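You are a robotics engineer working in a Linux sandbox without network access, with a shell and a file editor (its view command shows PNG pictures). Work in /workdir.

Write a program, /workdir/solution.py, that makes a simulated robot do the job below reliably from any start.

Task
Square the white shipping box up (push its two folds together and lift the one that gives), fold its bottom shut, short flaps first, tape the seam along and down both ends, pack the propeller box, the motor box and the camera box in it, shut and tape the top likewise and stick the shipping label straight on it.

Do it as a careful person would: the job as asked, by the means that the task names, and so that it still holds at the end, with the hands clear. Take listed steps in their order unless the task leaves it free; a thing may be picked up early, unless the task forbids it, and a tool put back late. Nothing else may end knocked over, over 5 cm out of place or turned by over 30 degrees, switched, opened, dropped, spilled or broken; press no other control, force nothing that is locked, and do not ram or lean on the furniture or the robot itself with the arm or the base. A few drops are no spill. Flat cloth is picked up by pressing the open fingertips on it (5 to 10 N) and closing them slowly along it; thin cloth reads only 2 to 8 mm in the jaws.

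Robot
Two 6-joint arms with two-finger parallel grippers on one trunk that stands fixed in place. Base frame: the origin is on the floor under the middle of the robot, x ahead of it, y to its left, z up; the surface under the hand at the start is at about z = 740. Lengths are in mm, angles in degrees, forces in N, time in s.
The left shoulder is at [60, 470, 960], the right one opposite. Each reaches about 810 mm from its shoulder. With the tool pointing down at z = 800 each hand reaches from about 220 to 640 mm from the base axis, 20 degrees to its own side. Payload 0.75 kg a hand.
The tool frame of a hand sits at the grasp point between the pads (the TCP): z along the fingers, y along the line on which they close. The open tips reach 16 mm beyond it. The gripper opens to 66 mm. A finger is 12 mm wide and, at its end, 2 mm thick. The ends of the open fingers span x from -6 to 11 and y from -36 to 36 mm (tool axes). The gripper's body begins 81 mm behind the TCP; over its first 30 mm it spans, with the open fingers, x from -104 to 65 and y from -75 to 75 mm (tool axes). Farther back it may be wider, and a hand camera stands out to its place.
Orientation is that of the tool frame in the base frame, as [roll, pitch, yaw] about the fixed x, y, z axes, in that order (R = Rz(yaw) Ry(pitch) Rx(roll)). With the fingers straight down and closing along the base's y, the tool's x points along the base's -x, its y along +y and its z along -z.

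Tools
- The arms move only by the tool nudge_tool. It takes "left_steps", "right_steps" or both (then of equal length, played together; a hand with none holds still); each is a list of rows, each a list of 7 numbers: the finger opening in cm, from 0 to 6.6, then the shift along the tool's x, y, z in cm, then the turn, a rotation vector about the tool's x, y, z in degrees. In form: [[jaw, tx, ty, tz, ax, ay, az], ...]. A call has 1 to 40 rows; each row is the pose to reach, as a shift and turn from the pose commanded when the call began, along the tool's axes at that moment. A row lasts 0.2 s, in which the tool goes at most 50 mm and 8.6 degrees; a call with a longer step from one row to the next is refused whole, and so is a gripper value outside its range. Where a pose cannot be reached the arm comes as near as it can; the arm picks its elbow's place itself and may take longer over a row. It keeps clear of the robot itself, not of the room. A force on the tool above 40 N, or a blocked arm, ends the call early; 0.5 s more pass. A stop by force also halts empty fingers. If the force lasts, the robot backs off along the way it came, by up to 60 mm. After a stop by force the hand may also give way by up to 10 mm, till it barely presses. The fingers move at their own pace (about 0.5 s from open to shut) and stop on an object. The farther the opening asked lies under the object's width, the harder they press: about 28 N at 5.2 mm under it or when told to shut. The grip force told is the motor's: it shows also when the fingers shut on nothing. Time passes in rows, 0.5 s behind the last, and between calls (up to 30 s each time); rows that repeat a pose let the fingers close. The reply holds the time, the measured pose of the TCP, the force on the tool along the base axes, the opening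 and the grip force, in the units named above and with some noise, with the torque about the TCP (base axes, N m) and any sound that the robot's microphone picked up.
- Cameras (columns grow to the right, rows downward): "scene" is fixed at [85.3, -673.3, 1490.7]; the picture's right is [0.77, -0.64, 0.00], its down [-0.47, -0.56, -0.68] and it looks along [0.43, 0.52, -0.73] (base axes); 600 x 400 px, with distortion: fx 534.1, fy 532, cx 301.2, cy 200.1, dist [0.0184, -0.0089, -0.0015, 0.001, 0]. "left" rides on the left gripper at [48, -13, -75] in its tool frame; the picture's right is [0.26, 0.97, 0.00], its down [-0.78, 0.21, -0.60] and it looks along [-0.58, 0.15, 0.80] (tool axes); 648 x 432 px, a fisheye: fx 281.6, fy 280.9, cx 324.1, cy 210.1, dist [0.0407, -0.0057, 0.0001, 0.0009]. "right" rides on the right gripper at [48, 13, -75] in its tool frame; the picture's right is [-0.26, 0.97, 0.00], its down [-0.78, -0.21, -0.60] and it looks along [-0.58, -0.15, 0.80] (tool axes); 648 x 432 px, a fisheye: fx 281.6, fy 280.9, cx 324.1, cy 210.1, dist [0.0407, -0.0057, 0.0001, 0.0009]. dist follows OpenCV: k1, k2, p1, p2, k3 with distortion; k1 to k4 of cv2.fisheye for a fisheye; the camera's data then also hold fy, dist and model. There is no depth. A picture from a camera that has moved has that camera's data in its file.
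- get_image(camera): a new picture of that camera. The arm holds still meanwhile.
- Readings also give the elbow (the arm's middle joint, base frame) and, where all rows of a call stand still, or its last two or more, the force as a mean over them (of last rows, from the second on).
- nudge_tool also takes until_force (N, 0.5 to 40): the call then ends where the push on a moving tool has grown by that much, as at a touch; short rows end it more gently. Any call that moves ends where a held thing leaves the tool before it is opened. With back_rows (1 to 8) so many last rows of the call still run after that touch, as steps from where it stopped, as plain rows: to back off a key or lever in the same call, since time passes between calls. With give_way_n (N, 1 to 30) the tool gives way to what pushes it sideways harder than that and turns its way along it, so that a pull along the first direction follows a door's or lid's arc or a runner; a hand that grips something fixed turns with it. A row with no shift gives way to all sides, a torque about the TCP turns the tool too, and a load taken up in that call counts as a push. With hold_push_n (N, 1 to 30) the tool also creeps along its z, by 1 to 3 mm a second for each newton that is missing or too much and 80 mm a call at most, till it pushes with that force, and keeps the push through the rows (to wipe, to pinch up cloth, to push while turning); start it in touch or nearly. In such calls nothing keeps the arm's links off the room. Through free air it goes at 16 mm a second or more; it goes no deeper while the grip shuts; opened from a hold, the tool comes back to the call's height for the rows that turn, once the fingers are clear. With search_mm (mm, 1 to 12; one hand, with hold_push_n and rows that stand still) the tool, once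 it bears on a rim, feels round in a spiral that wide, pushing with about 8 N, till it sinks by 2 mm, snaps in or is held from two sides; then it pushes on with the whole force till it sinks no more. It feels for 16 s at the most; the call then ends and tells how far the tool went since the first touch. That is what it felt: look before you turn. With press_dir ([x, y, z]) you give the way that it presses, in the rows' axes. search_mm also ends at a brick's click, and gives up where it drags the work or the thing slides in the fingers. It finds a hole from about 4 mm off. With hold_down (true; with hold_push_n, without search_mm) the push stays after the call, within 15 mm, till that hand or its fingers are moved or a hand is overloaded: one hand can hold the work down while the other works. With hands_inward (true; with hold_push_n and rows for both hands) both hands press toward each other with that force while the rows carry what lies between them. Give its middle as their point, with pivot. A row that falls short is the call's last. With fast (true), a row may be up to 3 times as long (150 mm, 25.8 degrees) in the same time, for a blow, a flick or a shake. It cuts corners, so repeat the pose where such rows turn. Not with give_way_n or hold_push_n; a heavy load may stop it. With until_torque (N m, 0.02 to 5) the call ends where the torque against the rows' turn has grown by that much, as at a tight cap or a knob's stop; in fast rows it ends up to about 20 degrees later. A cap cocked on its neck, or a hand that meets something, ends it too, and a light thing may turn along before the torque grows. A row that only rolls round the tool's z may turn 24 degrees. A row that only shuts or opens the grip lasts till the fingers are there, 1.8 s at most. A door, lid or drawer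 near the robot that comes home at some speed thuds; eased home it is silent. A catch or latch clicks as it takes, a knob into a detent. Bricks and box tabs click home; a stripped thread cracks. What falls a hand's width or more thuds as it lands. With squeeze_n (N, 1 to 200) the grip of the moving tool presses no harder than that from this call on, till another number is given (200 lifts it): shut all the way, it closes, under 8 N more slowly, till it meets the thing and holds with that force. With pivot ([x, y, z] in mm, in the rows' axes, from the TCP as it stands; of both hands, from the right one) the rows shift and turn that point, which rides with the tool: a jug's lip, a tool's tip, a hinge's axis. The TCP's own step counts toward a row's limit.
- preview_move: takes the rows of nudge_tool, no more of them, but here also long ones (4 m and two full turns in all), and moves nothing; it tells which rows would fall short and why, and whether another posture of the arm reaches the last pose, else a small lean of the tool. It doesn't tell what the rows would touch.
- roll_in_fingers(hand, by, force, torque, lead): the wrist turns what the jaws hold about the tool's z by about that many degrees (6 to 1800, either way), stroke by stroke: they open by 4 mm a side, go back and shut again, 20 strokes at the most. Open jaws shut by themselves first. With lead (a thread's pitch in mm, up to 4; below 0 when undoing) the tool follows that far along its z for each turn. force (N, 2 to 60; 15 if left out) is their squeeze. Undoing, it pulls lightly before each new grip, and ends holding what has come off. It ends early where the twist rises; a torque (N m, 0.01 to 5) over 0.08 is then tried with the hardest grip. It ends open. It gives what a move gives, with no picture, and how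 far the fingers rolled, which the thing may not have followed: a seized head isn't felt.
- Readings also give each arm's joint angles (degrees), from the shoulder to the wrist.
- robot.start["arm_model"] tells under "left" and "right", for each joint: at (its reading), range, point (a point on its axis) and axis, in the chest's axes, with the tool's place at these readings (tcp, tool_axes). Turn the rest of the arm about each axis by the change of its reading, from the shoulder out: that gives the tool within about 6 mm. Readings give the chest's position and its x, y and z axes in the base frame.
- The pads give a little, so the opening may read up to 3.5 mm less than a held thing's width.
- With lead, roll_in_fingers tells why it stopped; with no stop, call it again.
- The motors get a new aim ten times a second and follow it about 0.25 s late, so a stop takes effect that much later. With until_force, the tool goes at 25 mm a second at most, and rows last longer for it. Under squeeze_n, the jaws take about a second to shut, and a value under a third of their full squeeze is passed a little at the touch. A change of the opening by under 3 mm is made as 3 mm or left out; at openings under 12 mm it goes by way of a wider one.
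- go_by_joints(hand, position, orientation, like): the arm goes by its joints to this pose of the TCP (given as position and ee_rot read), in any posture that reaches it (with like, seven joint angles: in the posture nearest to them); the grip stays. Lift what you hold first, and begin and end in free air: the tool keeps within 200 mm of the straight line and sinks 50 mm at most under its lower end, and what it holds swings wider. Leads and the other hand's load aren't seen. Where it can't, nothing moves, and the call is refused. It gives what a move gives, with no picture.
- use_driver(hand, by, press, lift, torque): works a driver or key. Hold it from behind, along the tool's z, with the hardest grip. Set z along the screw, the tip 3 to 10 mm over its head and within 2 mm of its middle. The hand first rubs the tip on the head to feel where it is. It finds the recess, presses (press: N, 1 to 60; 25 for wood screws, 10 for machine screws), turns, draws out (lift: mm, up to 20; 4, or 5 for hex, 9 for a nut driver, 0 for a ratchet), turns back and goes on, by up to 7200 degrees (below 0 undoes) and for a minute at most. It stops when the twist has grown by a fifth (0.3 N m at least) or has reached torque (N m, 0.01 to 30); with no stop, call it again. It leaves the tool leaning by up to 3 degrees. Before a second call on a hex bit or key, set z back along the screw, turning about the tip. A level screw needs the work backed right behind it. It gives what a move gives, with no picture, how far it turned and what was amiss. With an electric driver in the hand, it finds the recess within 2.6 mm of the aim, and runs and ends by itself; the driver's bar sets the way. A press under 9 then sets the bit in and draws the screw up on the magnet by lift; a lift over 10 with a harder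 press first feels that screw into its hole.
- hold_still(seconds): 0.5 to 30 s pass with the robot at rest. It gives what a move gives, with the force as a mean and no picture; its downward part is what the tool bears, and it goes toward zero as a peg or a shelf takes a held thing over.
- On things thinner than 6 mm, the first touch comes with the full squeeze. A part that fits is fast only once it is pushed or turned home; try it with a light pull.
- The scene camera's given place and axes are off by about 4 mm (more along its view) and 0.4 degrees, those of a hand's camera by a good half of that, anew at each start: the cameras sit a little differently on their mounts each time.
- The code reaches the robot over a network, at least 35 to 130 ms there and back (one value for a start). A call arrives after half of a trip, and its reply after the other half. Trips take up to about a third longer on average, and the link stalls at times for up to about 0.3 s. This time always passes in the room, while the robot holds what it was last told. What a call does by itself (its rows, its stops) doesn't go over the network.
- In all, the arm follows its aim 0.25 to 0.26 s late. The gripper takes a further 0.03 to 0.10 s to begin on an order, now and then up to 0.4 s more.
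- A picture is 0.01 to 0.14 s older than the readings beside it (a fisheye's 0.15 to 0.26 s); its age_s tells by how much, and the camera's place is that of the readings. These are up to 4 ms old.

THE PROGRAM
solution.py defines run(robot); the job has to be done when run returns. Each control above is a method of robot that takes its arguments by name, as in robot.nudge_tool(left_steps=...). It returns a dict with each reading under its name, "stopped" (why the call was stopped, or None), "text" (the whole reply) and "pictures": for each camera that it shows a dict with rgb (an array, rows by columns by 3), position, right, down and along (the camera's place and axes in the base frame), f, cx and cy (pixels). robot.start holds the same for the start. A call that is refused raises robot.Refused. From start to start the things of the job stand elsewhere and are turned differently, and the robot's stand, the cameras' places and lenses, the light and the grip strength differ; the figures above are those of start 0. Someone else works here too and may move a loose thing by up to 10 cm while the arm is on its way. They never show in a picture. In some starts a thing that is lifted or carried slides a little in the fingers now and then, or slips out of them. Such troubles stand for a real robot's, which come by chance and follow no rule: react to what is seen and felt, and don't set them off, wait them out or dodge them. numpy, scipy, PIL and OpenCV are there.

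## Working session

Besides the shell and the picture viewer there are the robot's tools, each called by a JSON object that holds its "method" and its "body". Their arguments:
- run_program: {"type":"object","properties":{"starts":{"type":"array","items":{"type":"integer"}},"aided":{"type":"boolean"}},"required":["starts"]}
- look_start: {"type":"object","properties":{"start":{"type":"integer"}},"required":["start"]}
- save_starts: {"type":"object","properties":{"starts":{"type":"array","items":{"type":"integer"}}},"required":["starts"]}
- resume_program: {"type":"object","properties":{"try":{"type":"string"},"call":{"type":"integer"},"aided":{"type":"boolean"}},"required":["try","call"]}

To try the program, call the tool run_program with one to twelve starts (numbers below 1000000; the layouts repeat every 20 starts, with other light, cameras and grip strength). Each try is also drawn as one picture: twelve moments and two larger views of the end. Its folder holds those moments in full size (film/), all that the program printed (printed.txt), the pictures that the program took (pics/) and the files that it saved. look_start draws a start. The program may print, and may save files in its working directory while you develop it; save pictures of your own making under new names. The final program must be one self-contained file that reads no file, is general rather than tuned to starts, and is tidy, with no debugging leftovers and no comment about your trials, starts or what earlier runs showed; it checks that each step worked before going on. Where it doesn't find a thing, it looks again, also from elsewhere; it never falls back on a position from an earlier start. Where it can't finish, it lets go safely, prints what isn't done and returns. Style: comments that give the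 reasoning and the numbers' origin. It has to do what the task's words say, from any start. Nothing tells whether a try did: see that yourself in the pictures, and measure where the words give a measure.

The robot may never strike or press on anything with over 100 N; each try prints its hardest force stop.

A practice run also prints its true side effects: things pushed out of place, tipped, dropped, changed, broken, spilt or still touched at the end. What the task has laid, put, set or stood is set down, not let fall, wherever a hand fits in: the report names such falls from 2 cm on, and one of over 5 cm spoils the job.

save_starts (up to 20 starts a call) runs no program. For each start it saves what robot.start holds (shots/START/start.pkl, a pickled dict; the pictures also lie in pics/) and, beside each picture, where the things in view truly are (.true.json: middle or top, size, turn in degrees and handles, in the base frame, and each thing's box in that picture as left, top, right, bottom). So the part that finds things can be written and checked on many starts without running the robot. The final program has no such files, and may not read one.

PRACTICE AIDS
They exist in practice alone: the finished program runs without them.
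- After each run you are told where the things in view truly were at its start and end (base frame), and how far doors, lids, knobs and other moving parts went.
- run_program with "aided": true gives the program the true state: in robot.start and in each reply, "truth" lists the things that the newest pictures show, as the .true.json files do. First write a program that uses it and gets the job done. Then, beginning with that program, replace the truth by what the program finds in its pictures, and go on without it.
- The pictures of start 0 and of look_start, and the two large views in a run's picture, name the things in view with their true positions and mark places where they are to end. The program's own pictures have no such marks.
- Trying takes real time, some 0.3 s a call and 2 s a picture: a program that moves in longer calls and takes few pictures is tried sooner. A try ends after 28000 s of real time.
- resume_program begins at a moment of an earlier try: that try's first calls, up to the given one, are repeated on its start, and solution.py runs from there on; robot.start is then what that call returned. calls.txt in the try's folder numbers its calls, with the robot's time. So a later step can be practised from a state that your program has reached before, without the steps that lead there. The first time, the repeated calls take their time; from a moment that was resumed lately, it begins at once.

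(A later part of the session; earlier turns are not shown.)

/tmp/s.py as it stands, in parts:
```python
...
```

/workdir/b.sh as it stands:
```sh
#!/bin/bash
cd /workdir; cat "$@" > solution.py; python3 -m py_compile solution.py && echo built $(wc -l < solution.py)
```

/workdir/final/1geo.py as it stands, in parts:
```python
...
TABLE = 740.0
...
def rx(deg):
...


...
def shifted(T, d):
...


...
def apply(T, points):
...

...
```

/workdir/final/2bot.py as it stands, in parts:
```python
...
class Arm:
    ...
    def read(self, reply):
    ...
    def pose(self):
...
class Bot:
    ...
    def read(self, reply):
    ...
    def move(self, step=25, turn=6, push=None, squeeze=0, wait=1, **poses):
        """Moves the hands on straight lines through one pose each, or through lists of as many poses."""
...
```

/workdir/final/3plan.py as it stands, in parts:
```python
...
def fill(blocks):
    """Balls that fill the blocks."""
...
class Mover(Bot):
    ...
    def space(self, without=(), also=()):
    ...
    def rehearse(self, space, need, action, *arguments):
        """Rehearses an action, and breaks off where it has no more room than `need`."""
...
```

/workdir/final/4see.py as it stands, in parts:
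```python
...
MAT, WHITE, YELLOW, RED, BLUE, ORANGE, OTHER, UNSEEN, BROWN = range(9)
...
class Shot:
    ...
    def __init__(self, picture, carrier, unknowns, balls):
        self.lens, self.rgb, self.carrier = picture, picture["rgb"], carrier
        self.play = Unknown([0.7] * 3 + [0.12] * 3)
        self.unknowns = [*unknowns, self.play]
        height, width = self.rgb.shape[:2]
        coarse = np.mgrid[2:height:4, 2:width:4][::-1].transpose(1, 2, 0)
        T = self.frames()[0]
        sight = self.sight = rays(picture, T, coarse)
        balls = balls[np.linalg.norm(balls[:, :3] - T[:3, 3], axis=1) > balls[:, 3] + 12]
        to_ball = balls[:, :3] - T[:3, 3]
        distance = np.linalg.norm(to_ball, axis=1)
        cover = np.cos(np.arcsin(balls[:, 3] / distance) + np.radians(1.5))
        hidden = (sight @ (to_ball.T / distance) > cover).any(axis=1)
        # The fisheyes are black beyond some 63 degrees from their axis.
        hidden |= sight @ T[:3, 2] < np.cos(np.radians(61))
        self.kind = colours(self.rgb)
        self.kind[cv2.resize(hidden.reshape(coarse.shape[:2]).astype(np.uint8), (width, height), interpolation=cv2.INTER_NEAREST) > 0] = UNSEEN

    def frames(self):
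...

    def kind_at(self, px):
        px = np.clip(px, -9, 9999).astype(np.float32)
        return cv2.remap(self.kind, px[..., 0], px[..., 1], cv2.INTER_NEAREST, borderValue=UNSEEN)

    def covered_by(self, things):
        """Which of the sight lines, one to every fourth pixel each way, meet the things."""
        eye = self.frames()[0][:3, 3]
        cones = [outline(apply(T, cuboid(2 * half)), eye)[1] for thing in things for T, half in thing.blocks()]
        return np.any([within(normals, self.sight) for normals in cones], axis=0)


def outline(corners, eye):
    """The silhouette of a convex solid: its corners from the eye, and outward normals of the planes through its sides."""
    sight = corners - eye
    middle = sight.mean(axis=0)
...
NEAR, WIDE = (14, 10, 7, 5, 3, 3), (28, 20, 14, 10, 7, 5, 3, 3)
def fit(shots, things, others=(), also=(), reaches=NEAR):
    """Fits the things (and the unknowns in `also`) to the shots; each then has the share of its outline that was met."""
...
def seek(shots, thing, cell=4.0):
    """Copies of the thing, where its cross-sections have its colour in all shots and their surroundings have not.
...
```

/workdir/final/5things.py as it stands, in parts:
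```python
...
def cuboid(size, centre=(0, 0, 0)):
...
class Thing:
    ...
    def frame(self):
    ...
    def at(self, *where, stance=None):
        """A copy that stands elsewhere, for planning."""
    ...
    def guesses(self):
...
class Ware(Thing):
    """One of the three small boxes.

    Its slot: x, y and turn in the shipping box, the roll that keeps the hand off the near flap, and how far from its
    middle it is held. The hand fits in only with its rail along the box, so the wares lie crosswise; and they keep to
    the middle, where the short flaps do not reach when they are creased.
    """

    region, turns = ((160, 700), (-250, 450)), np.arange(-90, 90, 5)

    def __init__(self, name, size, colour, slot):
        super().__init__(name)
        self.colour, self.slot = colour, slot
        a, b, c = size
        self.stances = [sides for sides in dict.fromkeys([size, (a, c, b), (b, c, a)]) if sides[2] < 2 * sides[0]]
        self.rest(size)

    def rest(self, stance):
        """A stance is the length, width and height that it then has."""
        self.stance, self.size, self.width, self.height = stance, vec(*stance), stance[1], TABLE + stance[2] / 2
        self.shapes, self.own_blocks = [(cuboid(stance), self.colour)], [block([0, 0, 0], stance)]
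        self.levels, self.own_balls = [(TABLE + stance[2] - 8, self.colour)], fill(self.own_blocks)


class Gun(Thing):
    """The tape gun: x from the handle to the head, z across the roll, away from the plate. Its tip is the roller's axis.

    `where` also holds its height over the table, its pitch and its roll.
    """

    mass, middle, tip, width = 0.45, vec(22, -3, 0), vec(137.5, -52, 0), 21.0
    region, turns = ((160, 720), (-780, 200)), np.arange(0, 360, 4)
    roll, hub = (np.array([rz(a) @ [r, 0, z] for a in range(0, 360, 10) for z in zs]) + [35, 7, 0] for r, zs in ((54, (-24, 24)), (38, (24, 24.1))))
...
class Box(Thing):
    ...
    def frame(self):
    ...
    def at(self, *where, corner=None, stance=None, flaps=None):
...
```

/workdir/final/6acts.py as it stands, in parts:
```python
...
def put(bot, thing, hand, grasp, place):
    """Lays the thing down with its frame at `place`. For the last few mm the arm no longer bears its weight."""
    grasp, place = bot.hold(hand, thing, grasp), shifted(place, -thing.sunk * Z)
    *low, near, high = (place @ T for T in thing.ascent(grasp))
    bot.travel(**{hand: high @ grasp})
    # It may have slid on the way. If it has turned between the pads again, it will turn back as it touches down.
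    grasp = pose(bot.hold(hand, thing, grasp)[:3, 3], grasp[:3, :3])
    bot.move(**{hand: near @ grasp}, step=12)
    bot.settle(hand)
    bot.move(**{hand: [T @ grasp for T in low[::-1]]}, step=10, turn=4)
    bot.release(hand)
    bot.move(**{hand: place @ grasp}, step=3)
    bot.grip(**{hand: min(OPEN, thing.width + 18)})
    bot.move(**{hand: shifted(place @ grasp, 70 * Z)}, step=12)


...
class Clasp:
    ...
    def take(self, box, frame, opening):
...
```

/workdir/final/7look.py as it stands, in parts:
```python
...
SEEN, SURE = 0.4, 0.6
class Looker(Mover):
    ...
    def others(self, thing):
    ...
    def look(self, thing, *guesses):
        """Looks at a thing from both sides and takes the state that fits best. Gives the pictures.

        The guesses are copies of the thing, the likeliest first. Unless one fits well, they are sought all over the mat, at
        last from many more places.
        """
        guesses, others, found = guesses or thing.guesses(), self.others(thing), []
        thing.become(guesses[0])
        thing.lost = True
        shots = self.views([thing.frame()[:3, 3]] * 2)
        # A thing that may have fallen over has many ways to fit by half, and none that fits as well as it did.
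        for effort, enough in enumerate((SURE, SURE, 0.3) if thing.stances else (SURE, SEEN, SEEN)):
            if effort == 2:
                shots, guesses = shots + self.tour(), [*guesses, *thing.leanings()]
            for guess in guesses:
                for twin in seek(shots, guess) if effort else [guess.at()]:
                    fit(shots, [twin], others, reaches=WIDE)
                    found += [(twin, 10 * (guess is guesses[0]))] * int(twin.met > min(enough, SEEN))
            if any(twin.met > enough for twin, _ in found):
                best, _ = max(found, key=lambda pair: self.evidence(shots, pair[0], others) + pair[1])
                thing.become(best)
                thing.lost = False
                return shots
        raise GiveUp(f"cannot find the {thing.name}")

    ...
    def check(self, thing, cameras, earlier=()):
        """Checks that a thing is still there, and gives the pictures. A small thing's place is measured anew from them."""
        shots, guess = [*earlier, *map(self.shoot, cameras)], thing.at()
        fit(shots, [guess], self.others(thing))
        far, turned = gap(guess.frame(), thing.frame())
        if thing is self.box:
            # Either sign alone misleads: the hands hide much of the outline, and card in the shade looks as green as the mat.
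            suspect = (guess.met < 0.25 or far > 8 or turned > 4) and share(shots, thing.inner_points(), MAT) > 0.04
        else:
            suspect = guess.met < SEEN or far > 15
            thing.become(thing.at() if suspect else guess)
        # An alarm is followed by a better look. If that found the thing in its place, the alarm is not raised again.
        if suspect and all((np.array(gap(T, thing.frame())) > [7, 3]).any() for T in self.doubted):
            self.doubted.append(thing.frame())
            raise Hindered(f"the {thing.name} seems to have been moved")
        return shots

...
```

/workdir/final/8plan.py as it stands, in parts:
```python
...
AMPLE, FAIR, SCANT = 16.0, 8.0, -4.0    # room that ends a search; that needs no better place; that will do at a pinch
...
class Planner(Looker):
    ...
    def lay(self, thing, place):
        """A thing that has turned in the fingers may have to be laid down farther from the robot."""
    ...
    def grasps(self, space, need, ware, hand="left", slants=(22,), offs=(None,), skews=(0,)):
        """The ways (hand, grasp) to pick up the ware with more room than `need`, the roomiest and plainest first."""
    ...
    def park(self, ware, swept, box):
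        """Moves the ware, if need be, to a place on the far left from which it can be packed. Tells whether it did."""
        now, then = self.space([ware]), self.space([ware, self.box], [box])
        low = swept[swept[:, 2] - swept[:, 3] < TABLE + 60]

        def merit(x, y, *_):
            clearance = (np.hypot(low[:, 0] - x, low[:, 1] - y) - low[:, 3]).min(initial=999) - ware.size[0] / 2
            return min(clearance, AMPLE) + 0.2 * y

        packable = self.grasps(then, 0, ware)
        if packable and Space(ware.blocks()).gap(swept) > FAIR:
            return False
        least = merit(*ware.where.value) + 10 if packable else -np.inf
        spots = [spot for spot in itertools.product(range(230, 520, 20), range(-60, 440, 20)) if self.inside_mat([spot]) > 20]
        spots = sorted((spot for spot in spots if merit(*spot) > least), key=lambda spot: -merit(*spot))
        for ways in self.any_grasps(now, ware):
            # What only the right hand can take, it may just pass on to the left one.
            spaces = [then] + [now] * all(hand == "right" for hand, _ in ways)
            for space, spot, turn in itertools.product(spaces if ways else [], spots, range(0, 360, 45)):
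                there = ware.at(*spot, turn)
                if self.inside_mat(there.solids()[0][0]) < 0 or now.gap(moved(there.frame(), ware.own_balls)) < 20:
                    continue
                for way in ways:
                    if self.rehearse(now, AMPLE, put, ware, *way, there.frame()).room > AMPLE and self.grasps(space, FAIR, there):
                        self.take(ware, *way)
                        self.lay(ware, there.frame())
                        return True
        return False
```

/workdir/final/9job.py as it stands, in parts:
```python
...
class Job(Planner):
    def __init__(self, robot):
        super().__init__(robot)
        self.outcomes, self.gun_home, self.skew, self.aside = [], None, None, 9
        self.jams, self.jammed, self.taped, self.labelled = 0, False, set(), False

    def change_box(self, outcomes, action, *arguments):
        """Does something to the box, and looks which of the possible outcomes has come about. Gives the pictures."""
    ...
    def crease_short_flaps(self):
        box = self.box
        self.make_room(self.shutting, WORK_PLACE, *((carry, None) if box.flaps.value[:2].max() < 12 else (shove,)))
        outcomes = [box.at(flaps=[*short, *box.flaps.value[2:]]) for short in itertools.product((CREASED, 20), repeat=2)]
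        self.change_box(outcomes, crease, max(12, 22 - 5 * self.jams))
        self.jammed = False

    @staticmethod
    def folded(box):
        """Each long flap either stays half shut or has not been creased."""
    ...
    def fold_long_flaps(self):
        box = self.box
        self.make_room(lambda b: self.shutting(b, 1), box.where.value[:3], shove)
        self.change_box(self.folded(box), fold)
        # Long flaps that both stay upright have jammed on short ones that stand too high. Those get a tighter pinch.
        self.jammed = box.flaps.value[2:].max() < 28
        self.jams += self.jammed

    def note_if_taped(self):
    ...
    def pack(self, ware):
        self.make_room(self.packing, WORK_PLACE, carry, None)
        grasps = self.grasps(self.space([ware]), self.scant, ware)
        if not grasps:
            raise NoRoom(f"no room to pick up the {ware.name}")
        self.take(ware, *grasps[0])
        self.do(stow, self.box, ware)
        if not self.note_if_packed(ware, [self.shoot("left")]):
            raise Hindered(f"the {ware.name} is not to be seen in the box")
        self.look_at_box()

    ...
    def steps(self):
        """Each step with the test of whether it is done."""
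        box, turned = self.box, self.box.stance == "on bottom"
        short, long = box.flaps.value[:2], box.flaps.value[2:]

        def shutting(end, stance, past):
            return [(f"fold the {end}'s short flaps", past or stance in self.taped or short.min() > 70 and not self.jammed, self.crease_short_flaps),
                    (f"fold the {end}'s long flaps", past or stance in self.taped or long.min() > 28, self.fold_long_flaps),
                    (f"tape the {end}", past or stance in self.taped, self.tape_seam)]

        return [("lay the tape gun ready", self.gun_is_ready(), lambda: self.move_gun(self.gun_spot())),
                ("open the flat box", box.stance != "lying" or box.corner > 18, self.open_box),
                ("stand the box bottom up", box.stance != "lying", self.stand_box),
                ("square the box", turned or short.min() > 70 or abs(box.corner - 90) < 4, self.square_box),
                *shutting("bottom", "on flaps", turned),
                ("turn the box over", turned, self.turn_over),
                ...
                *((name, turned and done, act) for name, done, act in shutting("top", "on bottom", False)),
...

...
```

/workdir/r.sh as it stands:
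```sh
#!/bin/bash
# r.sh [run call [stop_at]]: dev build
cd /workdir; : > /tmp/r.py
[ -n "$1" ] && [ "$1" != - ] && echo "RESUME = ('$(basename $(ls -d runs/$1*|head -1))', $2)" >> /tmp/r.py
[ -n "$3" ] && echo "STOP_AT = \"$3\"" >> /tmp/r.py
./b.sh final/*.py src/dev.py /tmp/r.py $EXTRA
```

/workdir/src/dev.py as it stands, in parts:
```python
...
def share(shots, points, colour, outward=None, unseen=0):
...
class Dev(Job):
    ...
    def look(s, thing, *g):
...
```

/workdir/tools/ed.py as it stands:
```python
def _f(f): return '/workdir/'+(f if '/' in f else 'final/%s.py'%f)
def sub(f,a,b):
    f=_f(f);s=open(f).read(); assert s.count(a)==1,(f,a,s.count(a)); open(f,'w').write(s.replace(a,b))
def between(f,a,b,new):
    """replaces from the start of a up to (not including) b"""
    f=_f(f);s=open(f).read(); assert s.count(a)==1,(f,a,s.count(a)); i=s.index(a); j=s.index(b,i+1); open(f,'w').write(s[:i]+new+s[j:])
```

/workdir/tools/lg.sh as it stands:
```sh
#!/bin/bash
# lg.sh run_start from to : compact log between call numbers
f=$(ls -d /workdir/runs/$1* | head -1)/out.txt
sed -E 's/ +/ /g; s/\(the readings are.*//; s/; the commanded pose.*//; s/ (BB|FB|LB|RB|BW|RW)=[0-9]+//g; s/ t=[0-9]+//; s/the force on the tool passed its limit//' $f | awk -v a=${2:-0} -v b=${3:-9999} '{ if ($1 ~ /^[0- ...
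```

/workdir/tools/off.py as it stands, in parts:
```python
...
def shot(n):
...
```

View /workdir/v/m.png

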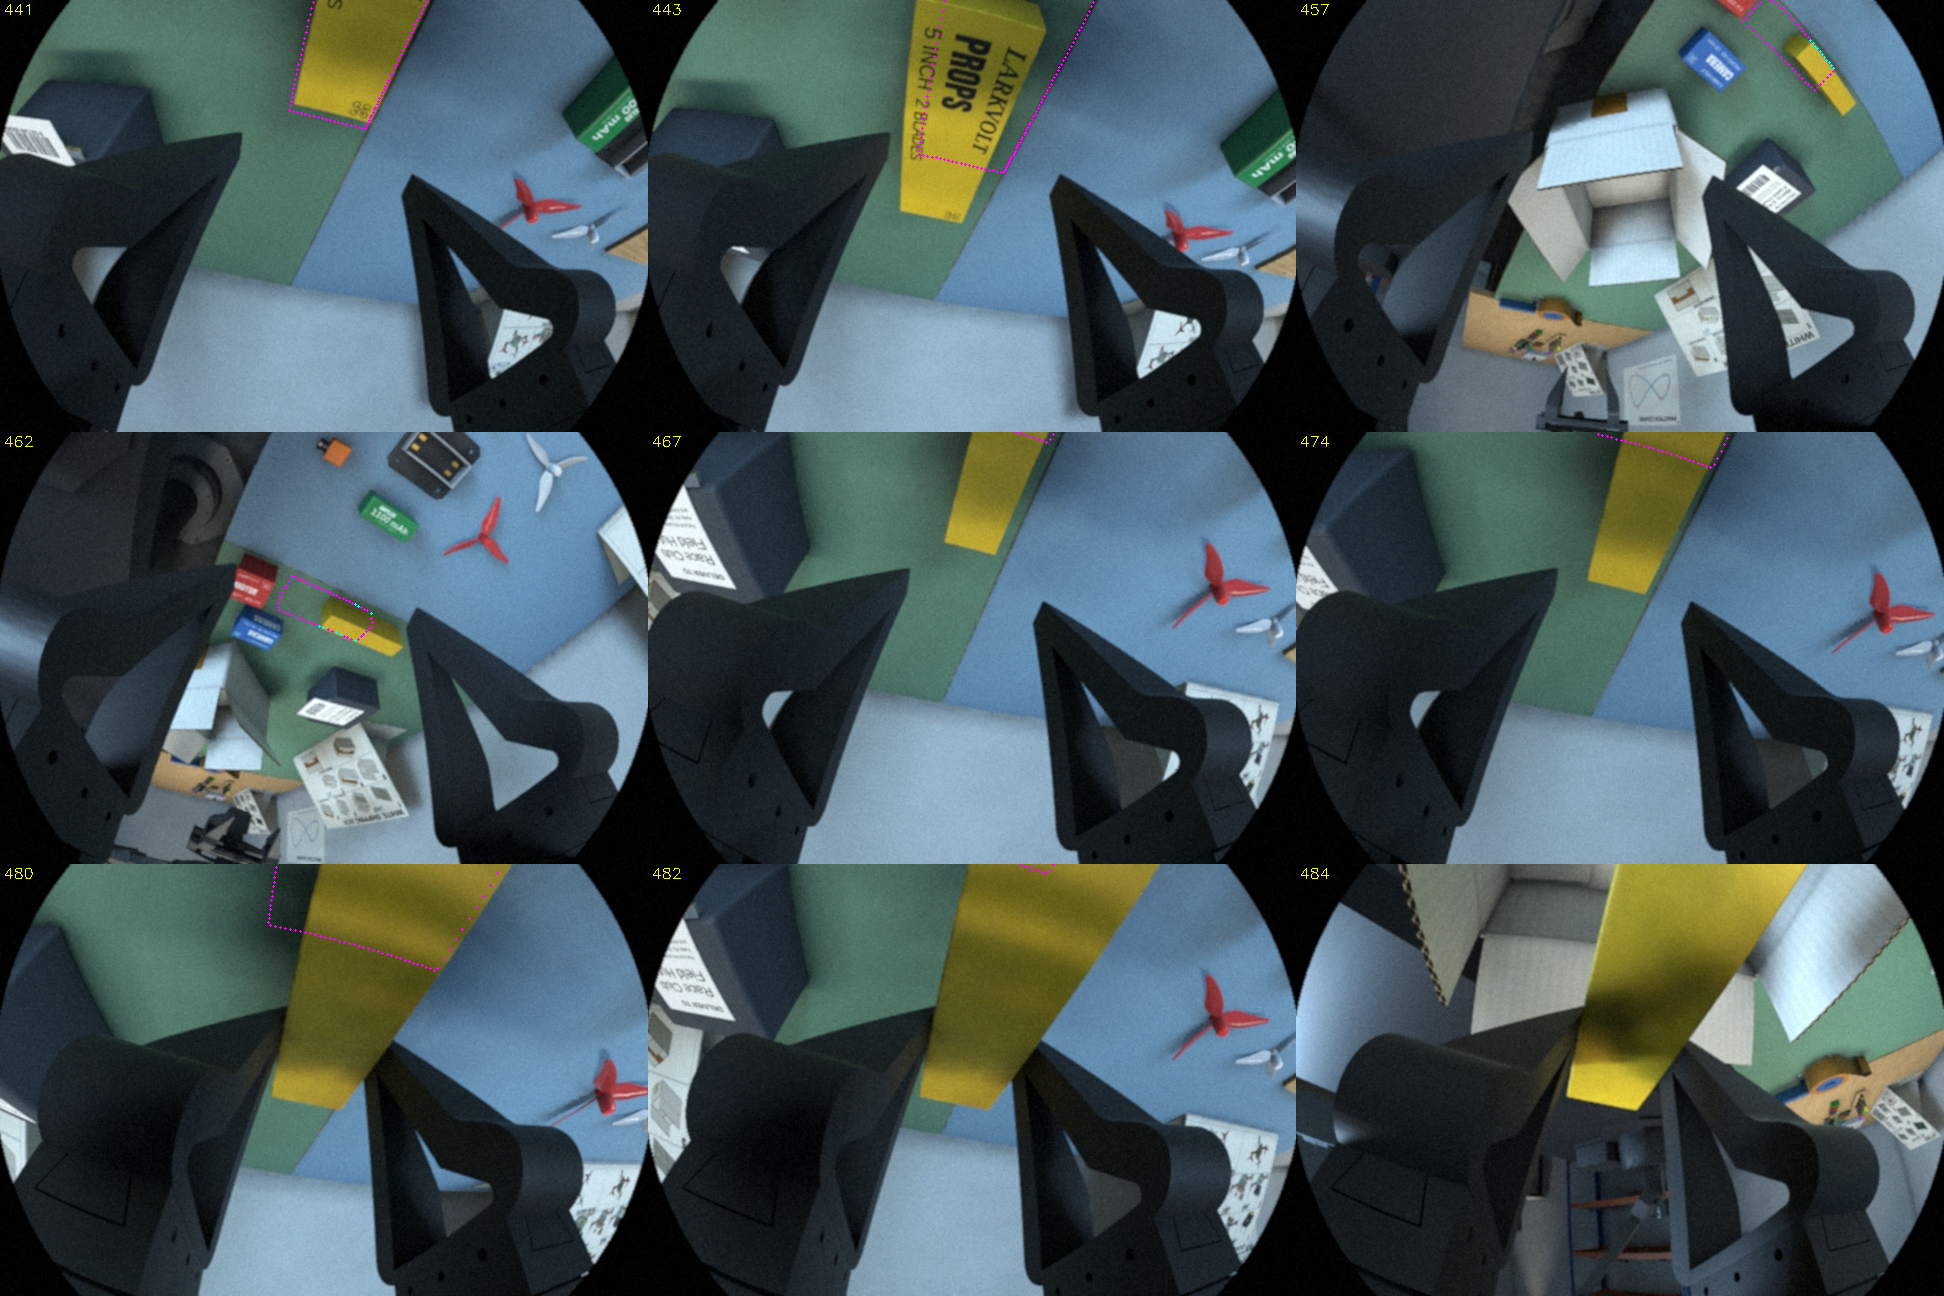

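```bash
cd /workdir && cp -r final final_bak22 && cat > /tmp/e.py <<'E'
exec(open('/workdir/tools/ed.py').read())
sub('4see','''    def kind_at(self, px):
        px = np.clip(px, -9, 9999).astype(np.float32)
        return cv2.remap(self.kind, px[..., 0], px[..., 1], cv2.INTER_NEAREST, borderValue=UNSEEN)
''','''    def kind_at(self, px):
        px = np.clip(px, -9, 9999).astype(np.float32)
        return cv2.remap(self.kind, px[..., 0], px[..., 1], cv2.INTER_NEAREST, borderValue=UNSEEN)

    def per_pixel(self, of_sight_lines):
        coarse = of_sight_lines.reshape(self.kind[2::4, 2::4].shape).astype(np.uint8)
        return cv2.resize(coarse, self.kind.shape[::-1], interpolation=cv2.INTER_NEAREST) > 0

    def behind(self, things, colour):
        """A copy that tells nothing where these things may hide one of this colour."""
        twin = copy.copy(self)
        twin.kind = np.where(self.per_pixel(self.covered_by(things)) & (self.kind != colour), np.uint8(UNSEEN), self.kind)
        return twin
''')
sub('4see','''        self.kind[cv2.resize(hidden.reshape(coarse.shape[:2]).astype(np.uint8), (width, height), interpolation=cv2.INTER_NEAREST) > 0] = UNSEEN
''','''        self.kind[self.per_pixel(hidden)] = UNSEEN
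''')
sub('7look','''            for guess in guesses:
                for twin in seek(shots, guess) if effort else [guess.at()]:
                    fit(shots, [twin], others, reaches=WIDE)
                    found += [(twin, 10 * (guess is guesses[0]))] * int(twin.met > min(enough, SEEN))
''','''            # A ware may be hidden in most pictures; where it is not, it has to show its colour.
            clear = [shot.behind(others, thing.colour) for shot in shots] if thing in self.wares else shots
            for guess in guesses:
                for twin in seek(clear, guess) if effort else [guess.at()]:
                    fit(shots, [twin], others, reaches=WIDE)
                    shows = thing not in self.wares or share(shots, apply(twin.frame(), cuboid(twin.size / 2)), twin.colour) > 0.4
                    found += [(twin, 10 * (guess is guesses[0]))] * int(shows and twin.met > min(enough, SEEN))
''')
sub('7look','''            suspect = guess.met < SEEN or far > 15
''','''            # It may have been moved between two pictures, so the newest has to show it by itself.
            newest = guess.at()
            fit(shots[-1:], [newest], self.others(thing), reaches=(3,))
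            suspect = min(guess.met, newest.met) < SEEN or far > 15
''')
sub('5things','''    Its slot: x, y and turn in the shipping box, the roll that keeps the hand off the near flap, and how far from its
    middle it is held.''','''    Its slot: x, y and turn in the shipping box, the roll that keeps the hand off the near flap, and how far from its
    middle it is held.''')
sub('5things','''        self.levels, self.own_balls = [(TABLE + stance[2] - 8, self.colour)], fill(self.own_blocks)
''','''        self.levels, self.own_balls = [(TABLE + stance[2] - 8, self.colour)], fill(self.own_blocks)

    def is_flat(self):
        return self.stance == self.stances[0]

    def landings(self):
        """The poses in which to let it go so that it lies flat here. On edge, it tips over by itself from 38 degrees on."""
        _, width, height = self.size
        return [self.frame()] if self.is_flat() else [
            self.frame() @ pose([0, -side * height / 2, -height / 2], rx(-side * 50)) @ pose([0, -side * width / 2, height / 2]) for side in (1, -1)]
''')
sub('6acts','''    bot.move(**{hand: shifted(place @ grasp, 70 * Z)}, step=12)
''','''    bot.move(**{hand: place @ shifted(grasp, 70 * Z)}, step=12)
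''')
sub('8plan','''        packable = self.grasps(then, 0, ware)
''','''        # Packed on edge, it would keep a short flap from being creased.
        packable = ware.is_flat() and self.grasps(then, 0, ware)
''')
sub('8plan','''                for way in ways:
                    if self.rehearse(now, AMPLE, put, ware, *way, there.frame()).room > AMPLE and self.grasps(space, FAIR, there):
                        self.take(ware, *way)
                        self.lay(ware, there.frame())
                        return True
''','''                for way, place in itertools.product(ways, there.landings()):
                    if self.rehearse(now, AMPLE, put, ware, *way, place).room > AMPLE and self.grasps(space, FAIR, there):
                        self.take(ware, *way)
                        self.lay(ware, place)
                        if not ware.is_flat():
                            self.look(ware, *there.at(stance=ware.stances[0]).guesses())
                        return True
''')
sub('9job','''        grasps = self.grasps(self.space([ware]), self.scant, ware)
''','''        self.handling, grasps = ware, self.grasps(self.space([ware]), self.scant, ware)
''')
sub('9job','''        self.jams, self.jammed, self.taped, self.labelled = 0, False, set(), False
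''','''        self.pinch, self.fold_tried, self.taped, self.labelled = 22, False, set(), False
''')
sub('9job','''        self.change_box(outcomes, crease, max(12, 22 - 5 * self.jams))
        self.jammed = False
''','''        # Flaps that were creased before, but not enough, get a tighter pinch.
        self.pinch = max(12, self.pinch - 5) if box.flaps.value[:2].min() > 70 else 22
        self.change_box(outcomes, crease, self.pinch)
        self.fold_tried = False
''')
sub('9job','''        self.change_box(self.folded(box), fold)
        # Long flaps that both stay upright have jammed on short ones that stand too high. Those get a tighter pinch.
        self.jammed = box.flaps.value[2:].max() < 28
        self.jams += self.jammed
''','''        self.fold_tried = True
        self.change_box(self.folded(box), fold)
''')
sub('9job','''        short, long = box.flaps.value[:2], box.flaps.value[2:]
''','''        short, long = box.flaps.value[:2], box.flaps.value[2:]
        # Long flaps that both stay upright have jammed on short ones that stand too high.
        jammed = self.fold_tried and long.max() < 28
''')
sub('9job','short.min() > 70 and not self.jammed','short.min() > 70 and not jammed')
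E
python3 /tmp/e.py; cat src/dev.py; cat final/2bot.py | sed -n 1,201p
```

```text
# ---- development only
import pickle, time, traceback
np.set_printoptions(precision=1, suppress=True, linewidth=220)
_out = open('out.txt', 'w'); _print = print
def log(*a): _print(*a, file=_out, flush=True)
MAX_H = 7; _h = []
def print(*a):
    _print(str(a[0])[:110]); log('PRINT', *a); _h.append(1)
    if len(_h) >= MAX_H and 'While' in a[0]: raise SystemExit
RESUME = None; VERB = False
TRUE = {'shipping box': 'white shipping box', 'tape gun': 'blue tape gun'}
class Count:
    def __init__(s, r): s.r = r; s.start = r.start; s.n = 0; s.Refused = r.Refused; s.truth = {}; s.heard = []; s.t = 0
    def __getattr__(s, k):
        f = getattr(s.r, k)
        def g(**kw):
            s.n += 1
            try: r = f(**kw)
            except s.Refused as e: log('  call', s.n, k, 'REFUSED', str(e)[:150]); raise
            s.t = r.get('t', s.t)
            if k == 'get_image':
                for x in r.get('truth') or []: s.truth[x['name']] = dict(x, n=s.n)
                return r
            extra = [l for l in r.get('text', '').split('\n') if l and not l.startswith(('t:', 'left_', 'right_', 'chest', 'left joints', 'right joints', 'stopped in')) and 'stops so far' not in l]
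            s.heard += ['%d:%s' % (s.n, l[7:30]) for l in extra if l.startswith('heard')]; extra = [l for l in extra if not l.startswith('heard')]
            if r.get('stopped') or extra: log('  call', s.n, 'STOP', (r.get('stopped') or '')[:100], [e[:120] for e in extra])
            return r
        return g
class Pick(pickle.Pickler):
    def persistent_id(s, o):
        if isinstance(o, Count): return 'robot'
        if isinstance(o, type) and globals().get(o.__name__) is o: return o.__name__
class Unpick(pickle.Unpickler):
    def persistent_load(s, k): return None if k == 'robot' else globals()[k]
_share = share
def share(shots, points, colour, outward=None, unseen=0):
    v = _share(shots, points, colour, outward, unseen)
    if colour == MAT or v < 0.9: log('    share', colour, len(points), '%.2f' % v)
    return v
class Dev(Job):
    def views(s, targets, *a):
        shots = super().views(targets, *a)
        if a:
            rim = s.box.rim()
            log('    tape', *[''.join('.+#'[int(2.99 * _share(shots, apply(rim, [(x, side * 113.5, z) for x in (-9, 0, 9)]), TAPE, side * rim[:3, 1]))] for z in range(-2, -75, -5)) for side in (-1, 1)],
                ''.join('.+#'[int(2.99 * _share(shots, apply(rim, [(x, y, CARD) for x in (-9, 9)]), TAPE, Z))] for y in range(-108, 109, 6)),
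                'facing', *['%.2f' % (unit(x.frames()[0][:3, 3] - t) @ rim[:3, 1]) for x, t in zip(shots[1:], targets)])
        return shots
    def n(s): return s.robot.n
    def shoot(s, camera):
        shot = super().shoot(camera); shot.n = s.n(); shot.camera = camera
        s.__dict__.setdefault('cams', {})[s.n()] = (camera, shot.frames()[0], np.vstack([true_balls(a, a.q, a.opening) for a in s.arms.values()])); return shot
    def tell(s, thing):
        tr = s.robot.truth; fresh = lambda k: tr[k] if k in tr and tr[k]['n'] > s.n() - 4 else None
        if thing is s.box:
            a = ' '.join(''.join(w[0] for w in k.replace('white shipping ', '').split()[1:3]).upper() + '=%.0f' % v['now'] for k, v in sorted(tr.items()) if 'now' in v and fresh(k) and abs(v['now']) > 3)
            t = fresh('white shipping box'); off = ''
            if t:
                W = [T @ [CARD / 2, 0, 0, 1] for T in thing.frames()[6::3]]
                d = min((w[:3] - t['centre'] for w in W), key=np.linalg.norm); off = 'off %s yaw %s tilt %s' % (d, t.get('yaw'), t.get('tilt'))
            return '%s %s fl %s met %.2f | %s %s' % (thing.stance, thing.where.value, thing.flaps.value.round(), thing.met, off, a)
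        t = fresh(next((k for k in tr if thing.name in k and (thing.name != 'label' or k.endswith('label'))), ''))
        T = thing.frame()
        return '%s %s %s %.1f met %.2f | %s' % (thing.name, (str(thing.stance) + str(thing.where.value[3:])) if thing.stances and (thing.stance != list(thing.stances)[0] or thing is s.gun and not thing.rests_on('plate')) else '', T[:3, 3], heading(T[:, 0]), thing.met, 'off %s yaw %s tilt %s' % (T[:3, 3] - t['centre'], t.get('yaw'), t.get('tilt')) if t else '')
    def look(s, thing, *g):
        shots = super().look(thing, *g)
        log('  ', s.n(), 'look', s.tell(thing)); s.dump(); return shots
    def arrive(s, thing, **poses):
        r = super().arrive(thing, **poses)
        if thing is not s.box and VERB: log('  ', s.n(), 'arrive', s.tell(thing))
        return r
    def hold(s, hand, thing, grasp):
        r = super().hold(hand, thing, grasp); D = inv(grasp) @ r
        if VERB or thing.met < 0.5 or (np.array(gap(grasp, r)) > [5, 5]).any(): log('  ', s.n(), 'hold', s.tell(thing), 'moved', D[:3, 3], logr(D[:3, :3]))
        return r
    def do(s, action, thing, *args, touching=()):
        b = s.best(-200, s.space([thing, *touching]), action, thing, *args); n = s.n()
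        log(' ', n, action.__name__, thing.name[:6], *(['room %.0f' % b.room, b.way] if b else ['NO ROOM']), *[a.where.value for a in args if isinstance(a, Box)])
        if b and b.room < 4: why(s, s.space([thing, *touching]), action, thing, *args, *b.way, top=2, print=lambda *a: log('     ', *a))
        try: super().do(action, thing, *args, touching=touching)
        finally:
            if s.robot.heard: log('    heard', ' '.join(s.robot.heard)); s.robot.heard = []
    def dump(s): pickle.dump(s.__dict__.get('cams'), open('cams.pkl', 'wb'))
    def attempt(s, name, act):
        with open('state%d.pkl' % s.n(), 'wb') as f: Pick(f).dump(s.__dict__)
        log('STEP', s.n(), name, 't=%.0f cpu=%.0f' % (s.robot.t, time.process_time()))
        if name == STOP_AT: raise SystemExit
        return super().attempt(name, act)
    def take_over(s):
        if not (RESUME and s.n() == RESUME[1]): super().take_over()
    def work(s):
        if RESUME: s.gun_home = s.home
        super().work()
    def survey(s):
        if RESUME: return
        super().survey()
        log('  survey', *['%.2f' % t.met for t in s.things[:6]], s.box.where.value, *[s.arms[h].errors.value[:6] for h in HANDS])
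STOP_AT = None
exec(open('/workdir/tools/why.py').read())
def run(robot):
    if not RESUME: pickle.dump({k: v if k != 'pictures' else {c: {a: b for a, b in p.items() if a != 'rgb'} for c, p in v.items()} for k, v in robot.start.items()}, open('start.pkl', 'wb'))
    job = Dev.__new__(Dev) if RESUME else Dev(Count(robot))
    if RESUME:
        d = Unpick(open('/workdir/runs/%s/state%d.pkl' % RESUME, 'rb')).load(); d['robot'] = Count(robot); job.__dict__.update(dict(sounds=[], scant=SCANT, doubted=[], aside=9), **d); job.robot.n = RESUME[1]
        for a in job.arms.values(): a.jaw_sent = a.jaw
        Dev.home = job.gun_home; upgrade(job)
    try: job.run()
    except SystemExit: pass
    except Exception: log(traceback.format_exc())
    job.dump(); log('END', job.n(), 't=%.0f cpu=%.0f' % (job.robot.t, time.process_time()))
def upgrade(job):
    for t in [job.gun, job.gun_home]:
        if len(t.where.value) == 3:
            t.where = Unknown([60, 60, 30, .01, .01, .01], [*t.where.value, 0, 0, 0]); [t.__dict__.pop(k, 0) for k in ('tilt', 'height', 'levels')]; t.rest(t.stance or 'plate')
    for t in [*job.things, *job.wares, job.label, job.gun_home]: t.__dict__.setdefault('lost', False)
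    for w in job.wares:
        if w.stance is None: w.__dict__.update({k: v for k, v in Ware(w.name, tuple(int(x) for x in w.size), w.shapes[0][1], w.slot).__dict__.items() if k in ('colour', 'stances', 'stance')})


# A joint comes to rest short of its command: by its friction in the way it last turned, and by what its soft
# drive yields to a torque. Both were measured on the arms (degrees; degrees per N m).
FRICTION = vec(0.15, 0.5, 0.42, 0.19, 0.26, 0.2)
FRICTION_PER_NM = vec(0, 0.088, 0, 0, 0, 0)
YIELD_PER_NM = vec(0.3, 0.205, 0.085, 0.54, 0.25, 1.1)
OPEN, FINGERTIP = 66.0, vec(3.5, 0, 16)
OUT_OF_REACH = "out of reach"


def joint_torques(points, axes, at, force, last=5):
    """Torques (N m) that a force at a point puts on the joints up to `last`."""
    torques = np.einsum("ij,ij->i", np.cross(at - points, force), axes) / 1000
    torques[last + 1:] = 0
    return torques


class Arm:
    """One arm. `q` are its joints as read; poses are true ones, corrected by the errors that the pictures showed."""

    def __init__(self, hand):
        self.hand = hand
        # Zero errors of the six joints, then the shift and the tilt of the arm's foot (it dips a little forward).
        self.errors = Unknown([1, 1, 1, 3, 3, 3, 4, 4, 3, 0.3, 0.3], [0] * 9 + [0.1, 0.4])
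        self.q = self.told = self.opening = self.cmd = self.goal = self.held = None
        self.way, self.trim, self.push = np.zeros(6), np.zeros(6), np.zeros(3)
        self.jaw = self.jaw_sent = OPEN

    def read(self, reply):
        h = self.hand
        self.told = pose(reply[h + "_position"], Rotation.from_euler("xyz", reply[h + "_ee_rot"], degrees=True).as_matrix())
        self.q = ik(h, self.told, flipped=reply[h + "_joint angles"][5] < 0)
        self.opening = reply[h + "_finger_gap"]

    def foot(self):
        errors, shoulder = self.errors.value, SHOULDER[self.hand]
        R = rotv([errors[9], errors[10], 0])
        return pose(shoulder + errors[6:9] - R @ shoulder, R)

    def pose_at(self, q):
        return self.foot() @ fk(self.hand, q + self.errors.value[:6])

    def joints_at(self, T):
        return ik(self.hand, inv(self.foot()) @ T) - self.errors.value[:6]

    @property
    def pose(self):
        return self.pose_at(self.q)

    def command(self, q, before, push):
        """The pose to command so that the joints come from `before` to q and press with `push` there."""
        self.way = np.where(np.abs(q - before) > 0.03, np.sign(q - before), self.way)
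        T, points, axes = chain(self.hand, q)
        weights = [((points[1] + points[2]) / 2, 0.8, 1), ((points[2] + points[3]) / 2, 0.7, 2), (apply(T, [-12, 0, -110]), 0.9, 5)]
        tip = apply(T, FINGERTIP)
        if self.held:
            weights.append((apply(T @ self.held.in_hand, self.held.middle), self.held.mass, 5))
            tip = apply(T @ self.held.in_hand, self.held.tip)
        torque = sum(joint_torques(points, axes, at, -9.81 * kg * Z, last) for at, kg, last in weights)
        torque -= joint_torques(points, axes, tip, push)
        friction = FRICTION + FRICTION_PER_NM * np.abs(torque)
        return fk(self.hand, q + self.way * friction - YIELD_PER_NM * torque + self.trim)


def subdivide(starts, paths, step, turn):
    """Cuts the hands' paths alike into pieces of at most `step` mm and `turn` degrees."""
    before, rows = dict(starts), {h: [] for h in paths}
    for k in range(len(next(iter(paths.values())))):
        n = max(int(np.ceil(max(np.array(gap(before[h], paths[h][k])) / [step, turn]) - 1e-3)) for h in paths) or 1
        for h in paths:
            rows[h] += [blend(before[h], paths[h][k], (i + 1) / n) for i in range(n)]
            before[h] = paths[h][k]
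    return rows


def as_lists(poses):
    return {h: p if isinstance(p, list) else [p] for h, p in poses.items()}


class Bot:
    """Moves the soft arms to true poses, and presses with them by commanding what the wanted force will bend them."""

    def __init__(self, robot):
        self.robot, self.sounds = robot, []
        self.arms = {h: Arm(h) for h in HANDS}
        self.read(robot.start)

    def read(self, reply):
        self.reply = reply
        self.sounds += [line for line in reply["text"].splitlines() if line.startswith("heard")]
        for arm in self.arms.values():
            arm.read(reply)

    def listen(self):
        self.sounds = []

    def heard(self, sound):
        return any(sound in line for line in self.sounds)

    def take_over(self):
        """Rows count from the commanded poses, which no reading tells and a stop resets: command ones that hold the arms."""
        for h, arm in self.arms.items():
            arm.way, arm.trim = np.zeros(6), np.zeros(6)
            for T in (arm.command(arm.q, arm.q, arm.push), arm.told):
                arm.cmd = T
                with contextlib.suppress(self.robot.Refused):
                    self.read(self.robot.go_by_joints(
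                        hand=h, position=T[:3, 3].tolist(), like=np.insert(arm.q * MIRROR[h], 2, 0).tolist(),
                        orientation=Rotation.from_matrix(T[:3, :3]).as_euler("xyz", degrees=True).tolist()))
                    break
            arm.goal = arm.pose

    def send(self, commands, wait):
        """Plays commanded poses and then `wait` rows at rest. Gives the reason if the robot stopped on the way."""
        rows = subdivide({h: self.arms[h].cmd for h in commands}, commands, 49, 8.5)
        rows = {h: r + r[-1:] * wait for h, r in rows.items()}
        for first in range(0, len(next(iter(rows.values()))), 40):
            steps = {}
            for h in rows:
                arm, part = self.arms[h], rows[h][first:first + 40]
                shifts = [inv(arm.cmd) @ T for T in part]
                steps[h + "_steps"] = [[arm.jaw / 10, *(D[:3, 3] / 10).tolist(), *logr(D[:3, :3]).tolist()] for D in shifts]
                arm.cmd, arm.jaw_sent = part[-1], arm.jaw
            self.read(self.robot.nudge_tool(**steps))
            # A row that the arm cannot quite reach ends the call too, but only the text tells of it.
            stopped = self.reply["stopped"] or OUT_OF_REACH in self.reply["text"] and OUT_OF_REACH
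            if stopped:
                self.take_over()
                return stopped
        return None

    def follow(self, joint_rows, push=None, squeeze=0, wait=1):
        """Takes the arms through rows of joint angles. Within three rows they take up a push, and a squeeze toward each other.

        The force is reckoned from the motors, and friction alone can trip its stop: then the rest goes at half speed.
        After a row that is just out of reach, it goes on with the next one.
        """
        stops = 0
        while all(joint_rows.values()):
            commands = {}
            tips = {h: [apply(self.arms[h].pose_at(q), FINGERTIP) for q in rows] for h, rows in joint_rows.items() if squeeze}
            for h, rows in joint_rows.items():
                arm = self.arms[h]
                before, commands[h] = arm.q, []
                for k, q in enumerate(rows):
                    wanted = (push or {}).get(h, np.zeros(3)) + (squeeze and squeeze * unit(tips[other(h)][k] - tips[h][k]))
                    share = min(1.0, (k + 1) / min(3, len(rows)))
                    commands[h].append(arm.command(q, before, arm.push + share * (wanted - arm.push)))
                    before = np.where(np.abs(q - before) > 0.03, q, before)
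                arm.goal, arm.push = arm.pose_at(rows[-1]), wanted
            stopped = self.send(commands, wait)
            for arm in self.arms.values():
                if arm.held and arm.opening < arm.held.width - 8:
                    raise Hindered(f"the {arm.held.name} has left the fingers")
            if not stopped:
                return
            k = np.argmin(sum(np.abs(np.array(rows) - self.arms[h].q).sum(axis=1) for h, rows in joint_rows.items()))
            if stopped == OUT_OF_REACH and all(gap(self.arms[h].told, fk(h, rows[k]))[0] < 18 for h, rows in joint_rows.items()):
                joint_rows = {h: rows[k + 1:] for h, rows in joint_rows.items()}
                continue
            stops += 1
            if stops == 3:
                raise Hindered(stopped)
            rest = {h: [self.arms[h].q] + rows[k:] for h, rows in joint_rows.items()}
            joint_rows = {h: [q for a, b in zip(rows, rows[1:]) for q in ((a + b) / 2, b)] for h, rows in rest.items()}

    def move(self, step=25, turn=6, push=None, squeeze=0, wait=1, **poses):
        """Moves the hands on straight lines through one pose each, or through lists of as many poses."""
        rows = subdivide({h: self.arms[h].goal for h in poses}, as_lists(poses), step, turn)
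        self.follow({h: [self.arms[h].joints_at(T) for T in rows[h]] for h in rows}, push, squeeze, wait)

    def settle(self, *hands, tolerance=1.0):
        """In free air: trims the commands until the hands are where they were sent. Straight moves keep the trim."""
        for _ in range(5):
            commands = {}
            for h in hands:
                arm = self.arms[h]
                far, turned = gap(arm.pose, arm.goal)
                if far > tolerance or turned > 0.7 * tolerance:
                    q = arm.joints_at(arm.goal)
                    short = q - arm.q
                    arm.trim = np.clip(arm.trim + np.where(short * arm.way > 0, 0.9, 0.4) * short * (np.abs(short) > 0.03), -2, 2)
                    commands[h] = [arm.command(q, arm.q, arm.push)]
            stopped = commands and self.send(commands, wait=0)
            if not commands or stopped == OUT_OF_REACH:
                return
            if stopped:
                raise Hindered("a hand met something")

    def jaws(self, **openings):
        """Sets the openings that the jaws take with the next move."""
        for h, opening in openings.items():
            self.arms[h].jaw = opening

    def grip(self, **openings):
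        """Opens or shuts the jaws with the hands still. Card that gives way can stop the call; then it is repeated."""
        self.jaws(**openings)
        still = {h: [self.arms[h].cmd] for h in openings if openings[h] != self.arms[h].jaw_sent}
        if still and self.send(still, wait=2):
            self.send({h: [self.arms[h].cmd] for h in still}, wait=2)
```

```bash
cd /workdir && cat > /tmp/e.py <<'E'
exec(open('/workdir/tools/ed.py').read())
sub('9job','''        self.change_box(outcomes, crease, self.pinch)
        self.fold_tried = False
''','''        self.fold_tried = False
        self.change_box(outcomes, crease, self.pinch)
''')
E
python3 /tmp/e.py; sed -i 's/dict(sounds=\[\], scant=SCANT, doubted=\[\], aside=9)/dict(sounds=[], scant=SCANT, doubted=[], aside=9, pinch=22, fold_tried=False)/' src/dev.py; ./r.sh 166_start113 463 "tape the top"
```

```text
built 2676
```

{"method": "resume_program", "body": {"try": "166_start113", "call": 463, "aided": true}}

```text
start 113: the program ran to its end; ended at 1245 s after 264 calls; force stops 0; side effects: none; picture: runs/167_start113/film.png
truly, at the start (base frame, mm): white shipping box middle [433.0, -180.0, 742.0], turned -90.0 degrees; propeller box middle [443.0, 55.0, 755.0], turned -88.0 degrees; white shipping box inside top [388.0, -180.0, 818.0], turned -90.0 degrees; motor box middle [368.0, 25.0, 760.0], turned -45.0 degrees; camera box middle [364.0, 189.0, 757.0], turned 174.0 degrees; shipping label middle [565.0, 85.0, 815.0], turned -90.0 degrees; white shipping box front bottom flap middle [344.0, -180.0, 742.0], turned to 0.0 degrees (shut 90.0, open 0.0); white shipping box back bottom flap middle [344.0, -330.0, 751.0], turned to 0.0 degrees (shut 90.0, open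 0.0); white shipping box left bottom flap middle [348.0, -145.0, 748.0], turned to 0.0 degrees (shut 90.0, open 0.0); white shipping box back wall middle [433.0, -330.0, 751.0], turned to 178.0 degrees (shut 90.0, open 0.0); white shipping box left wall middle [433.0, -145.0, 748.0], turned to 2.0 degrees (shut 90.0, open 0.0); white shipping box right bottom flap middle [348.0, -365.0, 744.0], turned to -0.0 degrees (shut 90.0, open 0.0); white shipping box right wall middle [433.0, -365.0, 744.0], turned to 2.0 degrees (shut 90.0, open 0.0); label feeder middle [591.0, 85.0, 777.0], turned -90.0 degrees; white shipping box left top flap middle [518.0, -145.0, 748.0], turned to 0.0 degrees (shut 90.0, open 0.0); white shipping box front top flap middle [522.0, -180.0, 742.0], turned to 0.0 degrees (shut 90.0, open 0.0)
truly, at the end (base frame, mm): white shipping box middle [323.0, -160.0, 792.0], turned 135.0 degrees; propeller box middle [407.0, -130.0, 762.0], turned 44.0 degrees; motor box middle [391.0, -60.0, 766.0], turned 47.0 degrees; shipping label middle [565.0, 85.0, 815.0], turned -90.0 degrees; white shipping box right top flap middle [324.0, -50.0, 836.0], turned to 94.7 degrees (shut 90.0, open 0.0); white shipping box left top flap middle [426.0, -158.0, 835.0], turned to 96.9 degrees (shut 90.0, open 0.0); white shipping box front top flap middle [342.0, -141.0, 870.0], turned to 46.2 degrees (shut 90.0, open 0.0); white shipping box back top flap middle [408.0, -67.0, 870.0], turned to 45.1 degrees (shut 90.0, open 0.0); white shipping box right wall middle [297.0, -24.0, 792.0], turned to 87.4 degrees (shut 90.0, open 0.0); white shipping box left wall middle [454.0, -183.0, 792.0], turned to 87.4 degrees (shut 90.0, open 0.0); white shipping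 box back wall middle [428.0, -48.0, 792.0], turned to 92.6 degrees (shut 90.0, open 0.0); white shipping box right bottom flap middle [324.0, -50.0, 745.0], turned to 89.7 degrees (shut 90.0, open 0.0); white shipping box left bottom flap middle [426.0, -158.0, 745.0], turned to 89.7 degrees (shut 90.0, open 0.0); white shipping box front bottom flap middle [350.0, -133.0, 742.0], turned to 90.0 degrees (shut 90.0, open 0.0); label feeder middle [591.0, 85.0, 777.0], turned -90.0 degrees
truly, parts that move: white shipping box front bottom flap turns from 90 (shut) to 0 (open) degrees: 0 at the start, -1.5 to 90.4 on the way, 90 at the end; white shipping box back bottom flap turns from 90 (shut) to 0 (open) degrees: 0 at the start, -1.6 to 90.4 on the way, 90 at the end; white shipping box left bottom flap turns from 90 (shut) to 0 (open) degrees: 0 at the start, -0.6 to 154.7 on the way, 89.7 at the end; white shipping box back wall turns from 90 (shut) to 0 (open) degrees: 178 at the start, 49.1 to 178 on the way, 92.6 at the end; white shipping box left wall turns from 90 (shut) to 0 (open) degrees: 2 at the start, 2 to 130.9 on the way, 87.4 at the end; white shipping box right bottom flap turns from 90 (shut) to 0 (open) degrees: -0 at the start, -1.5 to 154.6 on the way, 89.7 at the end; white shipping box right wall turns from 90 (shut) to 0 (open) degrees: 2 at the start, 2 to 130.9 on the way, 87.4 at the end; white shipping box left top flap turns from 90 (shut) to 0 (open) degrees: 0 at the start, -0.1 to 160.3 on the way, 96.9 at the end
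While trying to fold the top's long flaps: the shipping box seems to have been moved.
```

```bash
cd /workdir && W=170 tools/lg.sh 167 | head -50; ./r.sh 166_start119 593 "tape the top"
```

```text
STEP 463 pack the propeller box cpu=0
 463 pick propel room 67 ()
 478 put propel room 24 ()
 496 look propeller box [453.6 241.6 755. ] 135.8 met 0.69 | off [5.6 3.6 0. ] yaw 136.0 tilt 180
 496 pick propel room 29 ()
 513 stow shippi room 17 ()
 514 hold propeller box [456. 240.6 828.2] 135.8 met 0.82 | off [ 9. 0.6 -2.8] yaw 136.0 tilt 180 moved [ 66.7 0. -29.5] [ -68. -0. -166.7]
 share 2 651 0.24
 534 look on bottom [361.3 -17.2 39. 92.1] fl [ 1. 1. -31. -31.] met 0.66 | off [6.4 4.3 0.2] yaw 129.0 tilt 90 BT=-31 FT=-32 LW=87
STEP 534 pack the motor box cpu=3
 534 pick motor room 21 ()
 547 stow shippi room 28 ()
 share 3 651 0.25
 566 look on bottom [361.1 -17.2 38.9 92.3] fl [ 1. 1. -32. -31.] met 0.67 | off [6.3 4.3 0.2] yaw 129.0 tilt 90 BT=-31 FT=-32 LW=87
STEP 566 pack the camera box cpu=4
 566 pick camera room 3 ()
 pick room 3
 3 left things [378. 192. 846.] 31 [356. 148. 891.]
 51 left q5 [378. 192. 771.] [-47. 26. 118. 35. 25. -75.]
 583 stow shippi room 38 ()
 share 4 651 0.10
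 603 look on bottom [362.7 -18.5 37.9 92.2] fl [ 1. 1. -32. -31.] met 0.72 | off [6. 4.1 0.2] yaw 128.0 tilt 90 BT=-31 FT=-32 LW=87
STEP 603 fold the top's short flaps cpu=5
 603 carry shippi room 22 ((0, 0),) [387. -99. 48. 92.2]
 623 look on bottom [386.7 -99. 47.7 92.1] fl [ 1. 1. -31. -31.] met 0.72 | off [5. 3.5 0.2] yaw 138.0 tilt 90 BT=-31 FT=-32 LW=87
 623 crease shippi room 19 ((2, 12),)
 call 632 STOP stopped in row 2 (left hand): the held thing left the tool
 call 634 STOP stopped (right hand): the held thing left the tool
 643 look on bottom [ 386.2 -100.3 47.3 92.2] fl [ 86. 86. -32. -30.] met 0.76 | off [5.4 3.4 0.2] yaw 137.0 tilt 90 BT=-31 FT=-32 LT=91 LW=87 RT=90
STEP 643 fold the top's long flaps cpu=9
 643 fold shippi room 39 ((35, 35),)
 share 0 180 0.25
PRINT While trying to fold the top's long flaps: the shipping box seems to have been moved.
 656 look on bottom [ 370.7 -107.2 61.7 92.6] fl [ 86. 86. -25. -27.] met 0.70 | off [6.3 2.7 0.2] yaw 152.0 tilt 90 BT=-23 FT=-24 LT=90 LW=87 RT=90
STEP 656 fold the top's short flaps cpu=11
 656 shove shippi room 17 (0, 65, -30, 1) [387. -99. 48. 92.6]
 687 look on bottom [383.9 -98.7 45.2 92.3] fl [ 86. 87. -25. -22.] met 0.75 | off [ 5. 3.8 -0.8] yaw 135.0 tilt 90 BT=-24 FT=-24 LT=90 LW=87 RT=90
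 687 crease shippi room 24 ((2, 12),)
 call 698 STOP stopped in row 2 (left hand): the held thing left the tool
 709 look on bottom [383. -98.1 44.2 92.4] fl [ 86. 86. -25. -22.] met 0.75 | off [5.2 3.2 0.2] yaw 134.0 tilt 90 BT=-24 FT=-24 LT=97 LW=87 RT=95
STEP 709 fold the top's long flaps cpu=16
 709 fold shippi room 39 ((35, 35),)
 727 look on bottom [ 380.9 -100.2 44.3 92.9] fl [86. 86. 43. 45.] met 0.75 | off [5.7 3.5 0.2] yaw 135.0 tilt 90 BT=45 FT=46 LT=97 LW=87 RT=95
STEP 727 tape the top cpu=17
END 727 cpu=17
built 2676
```

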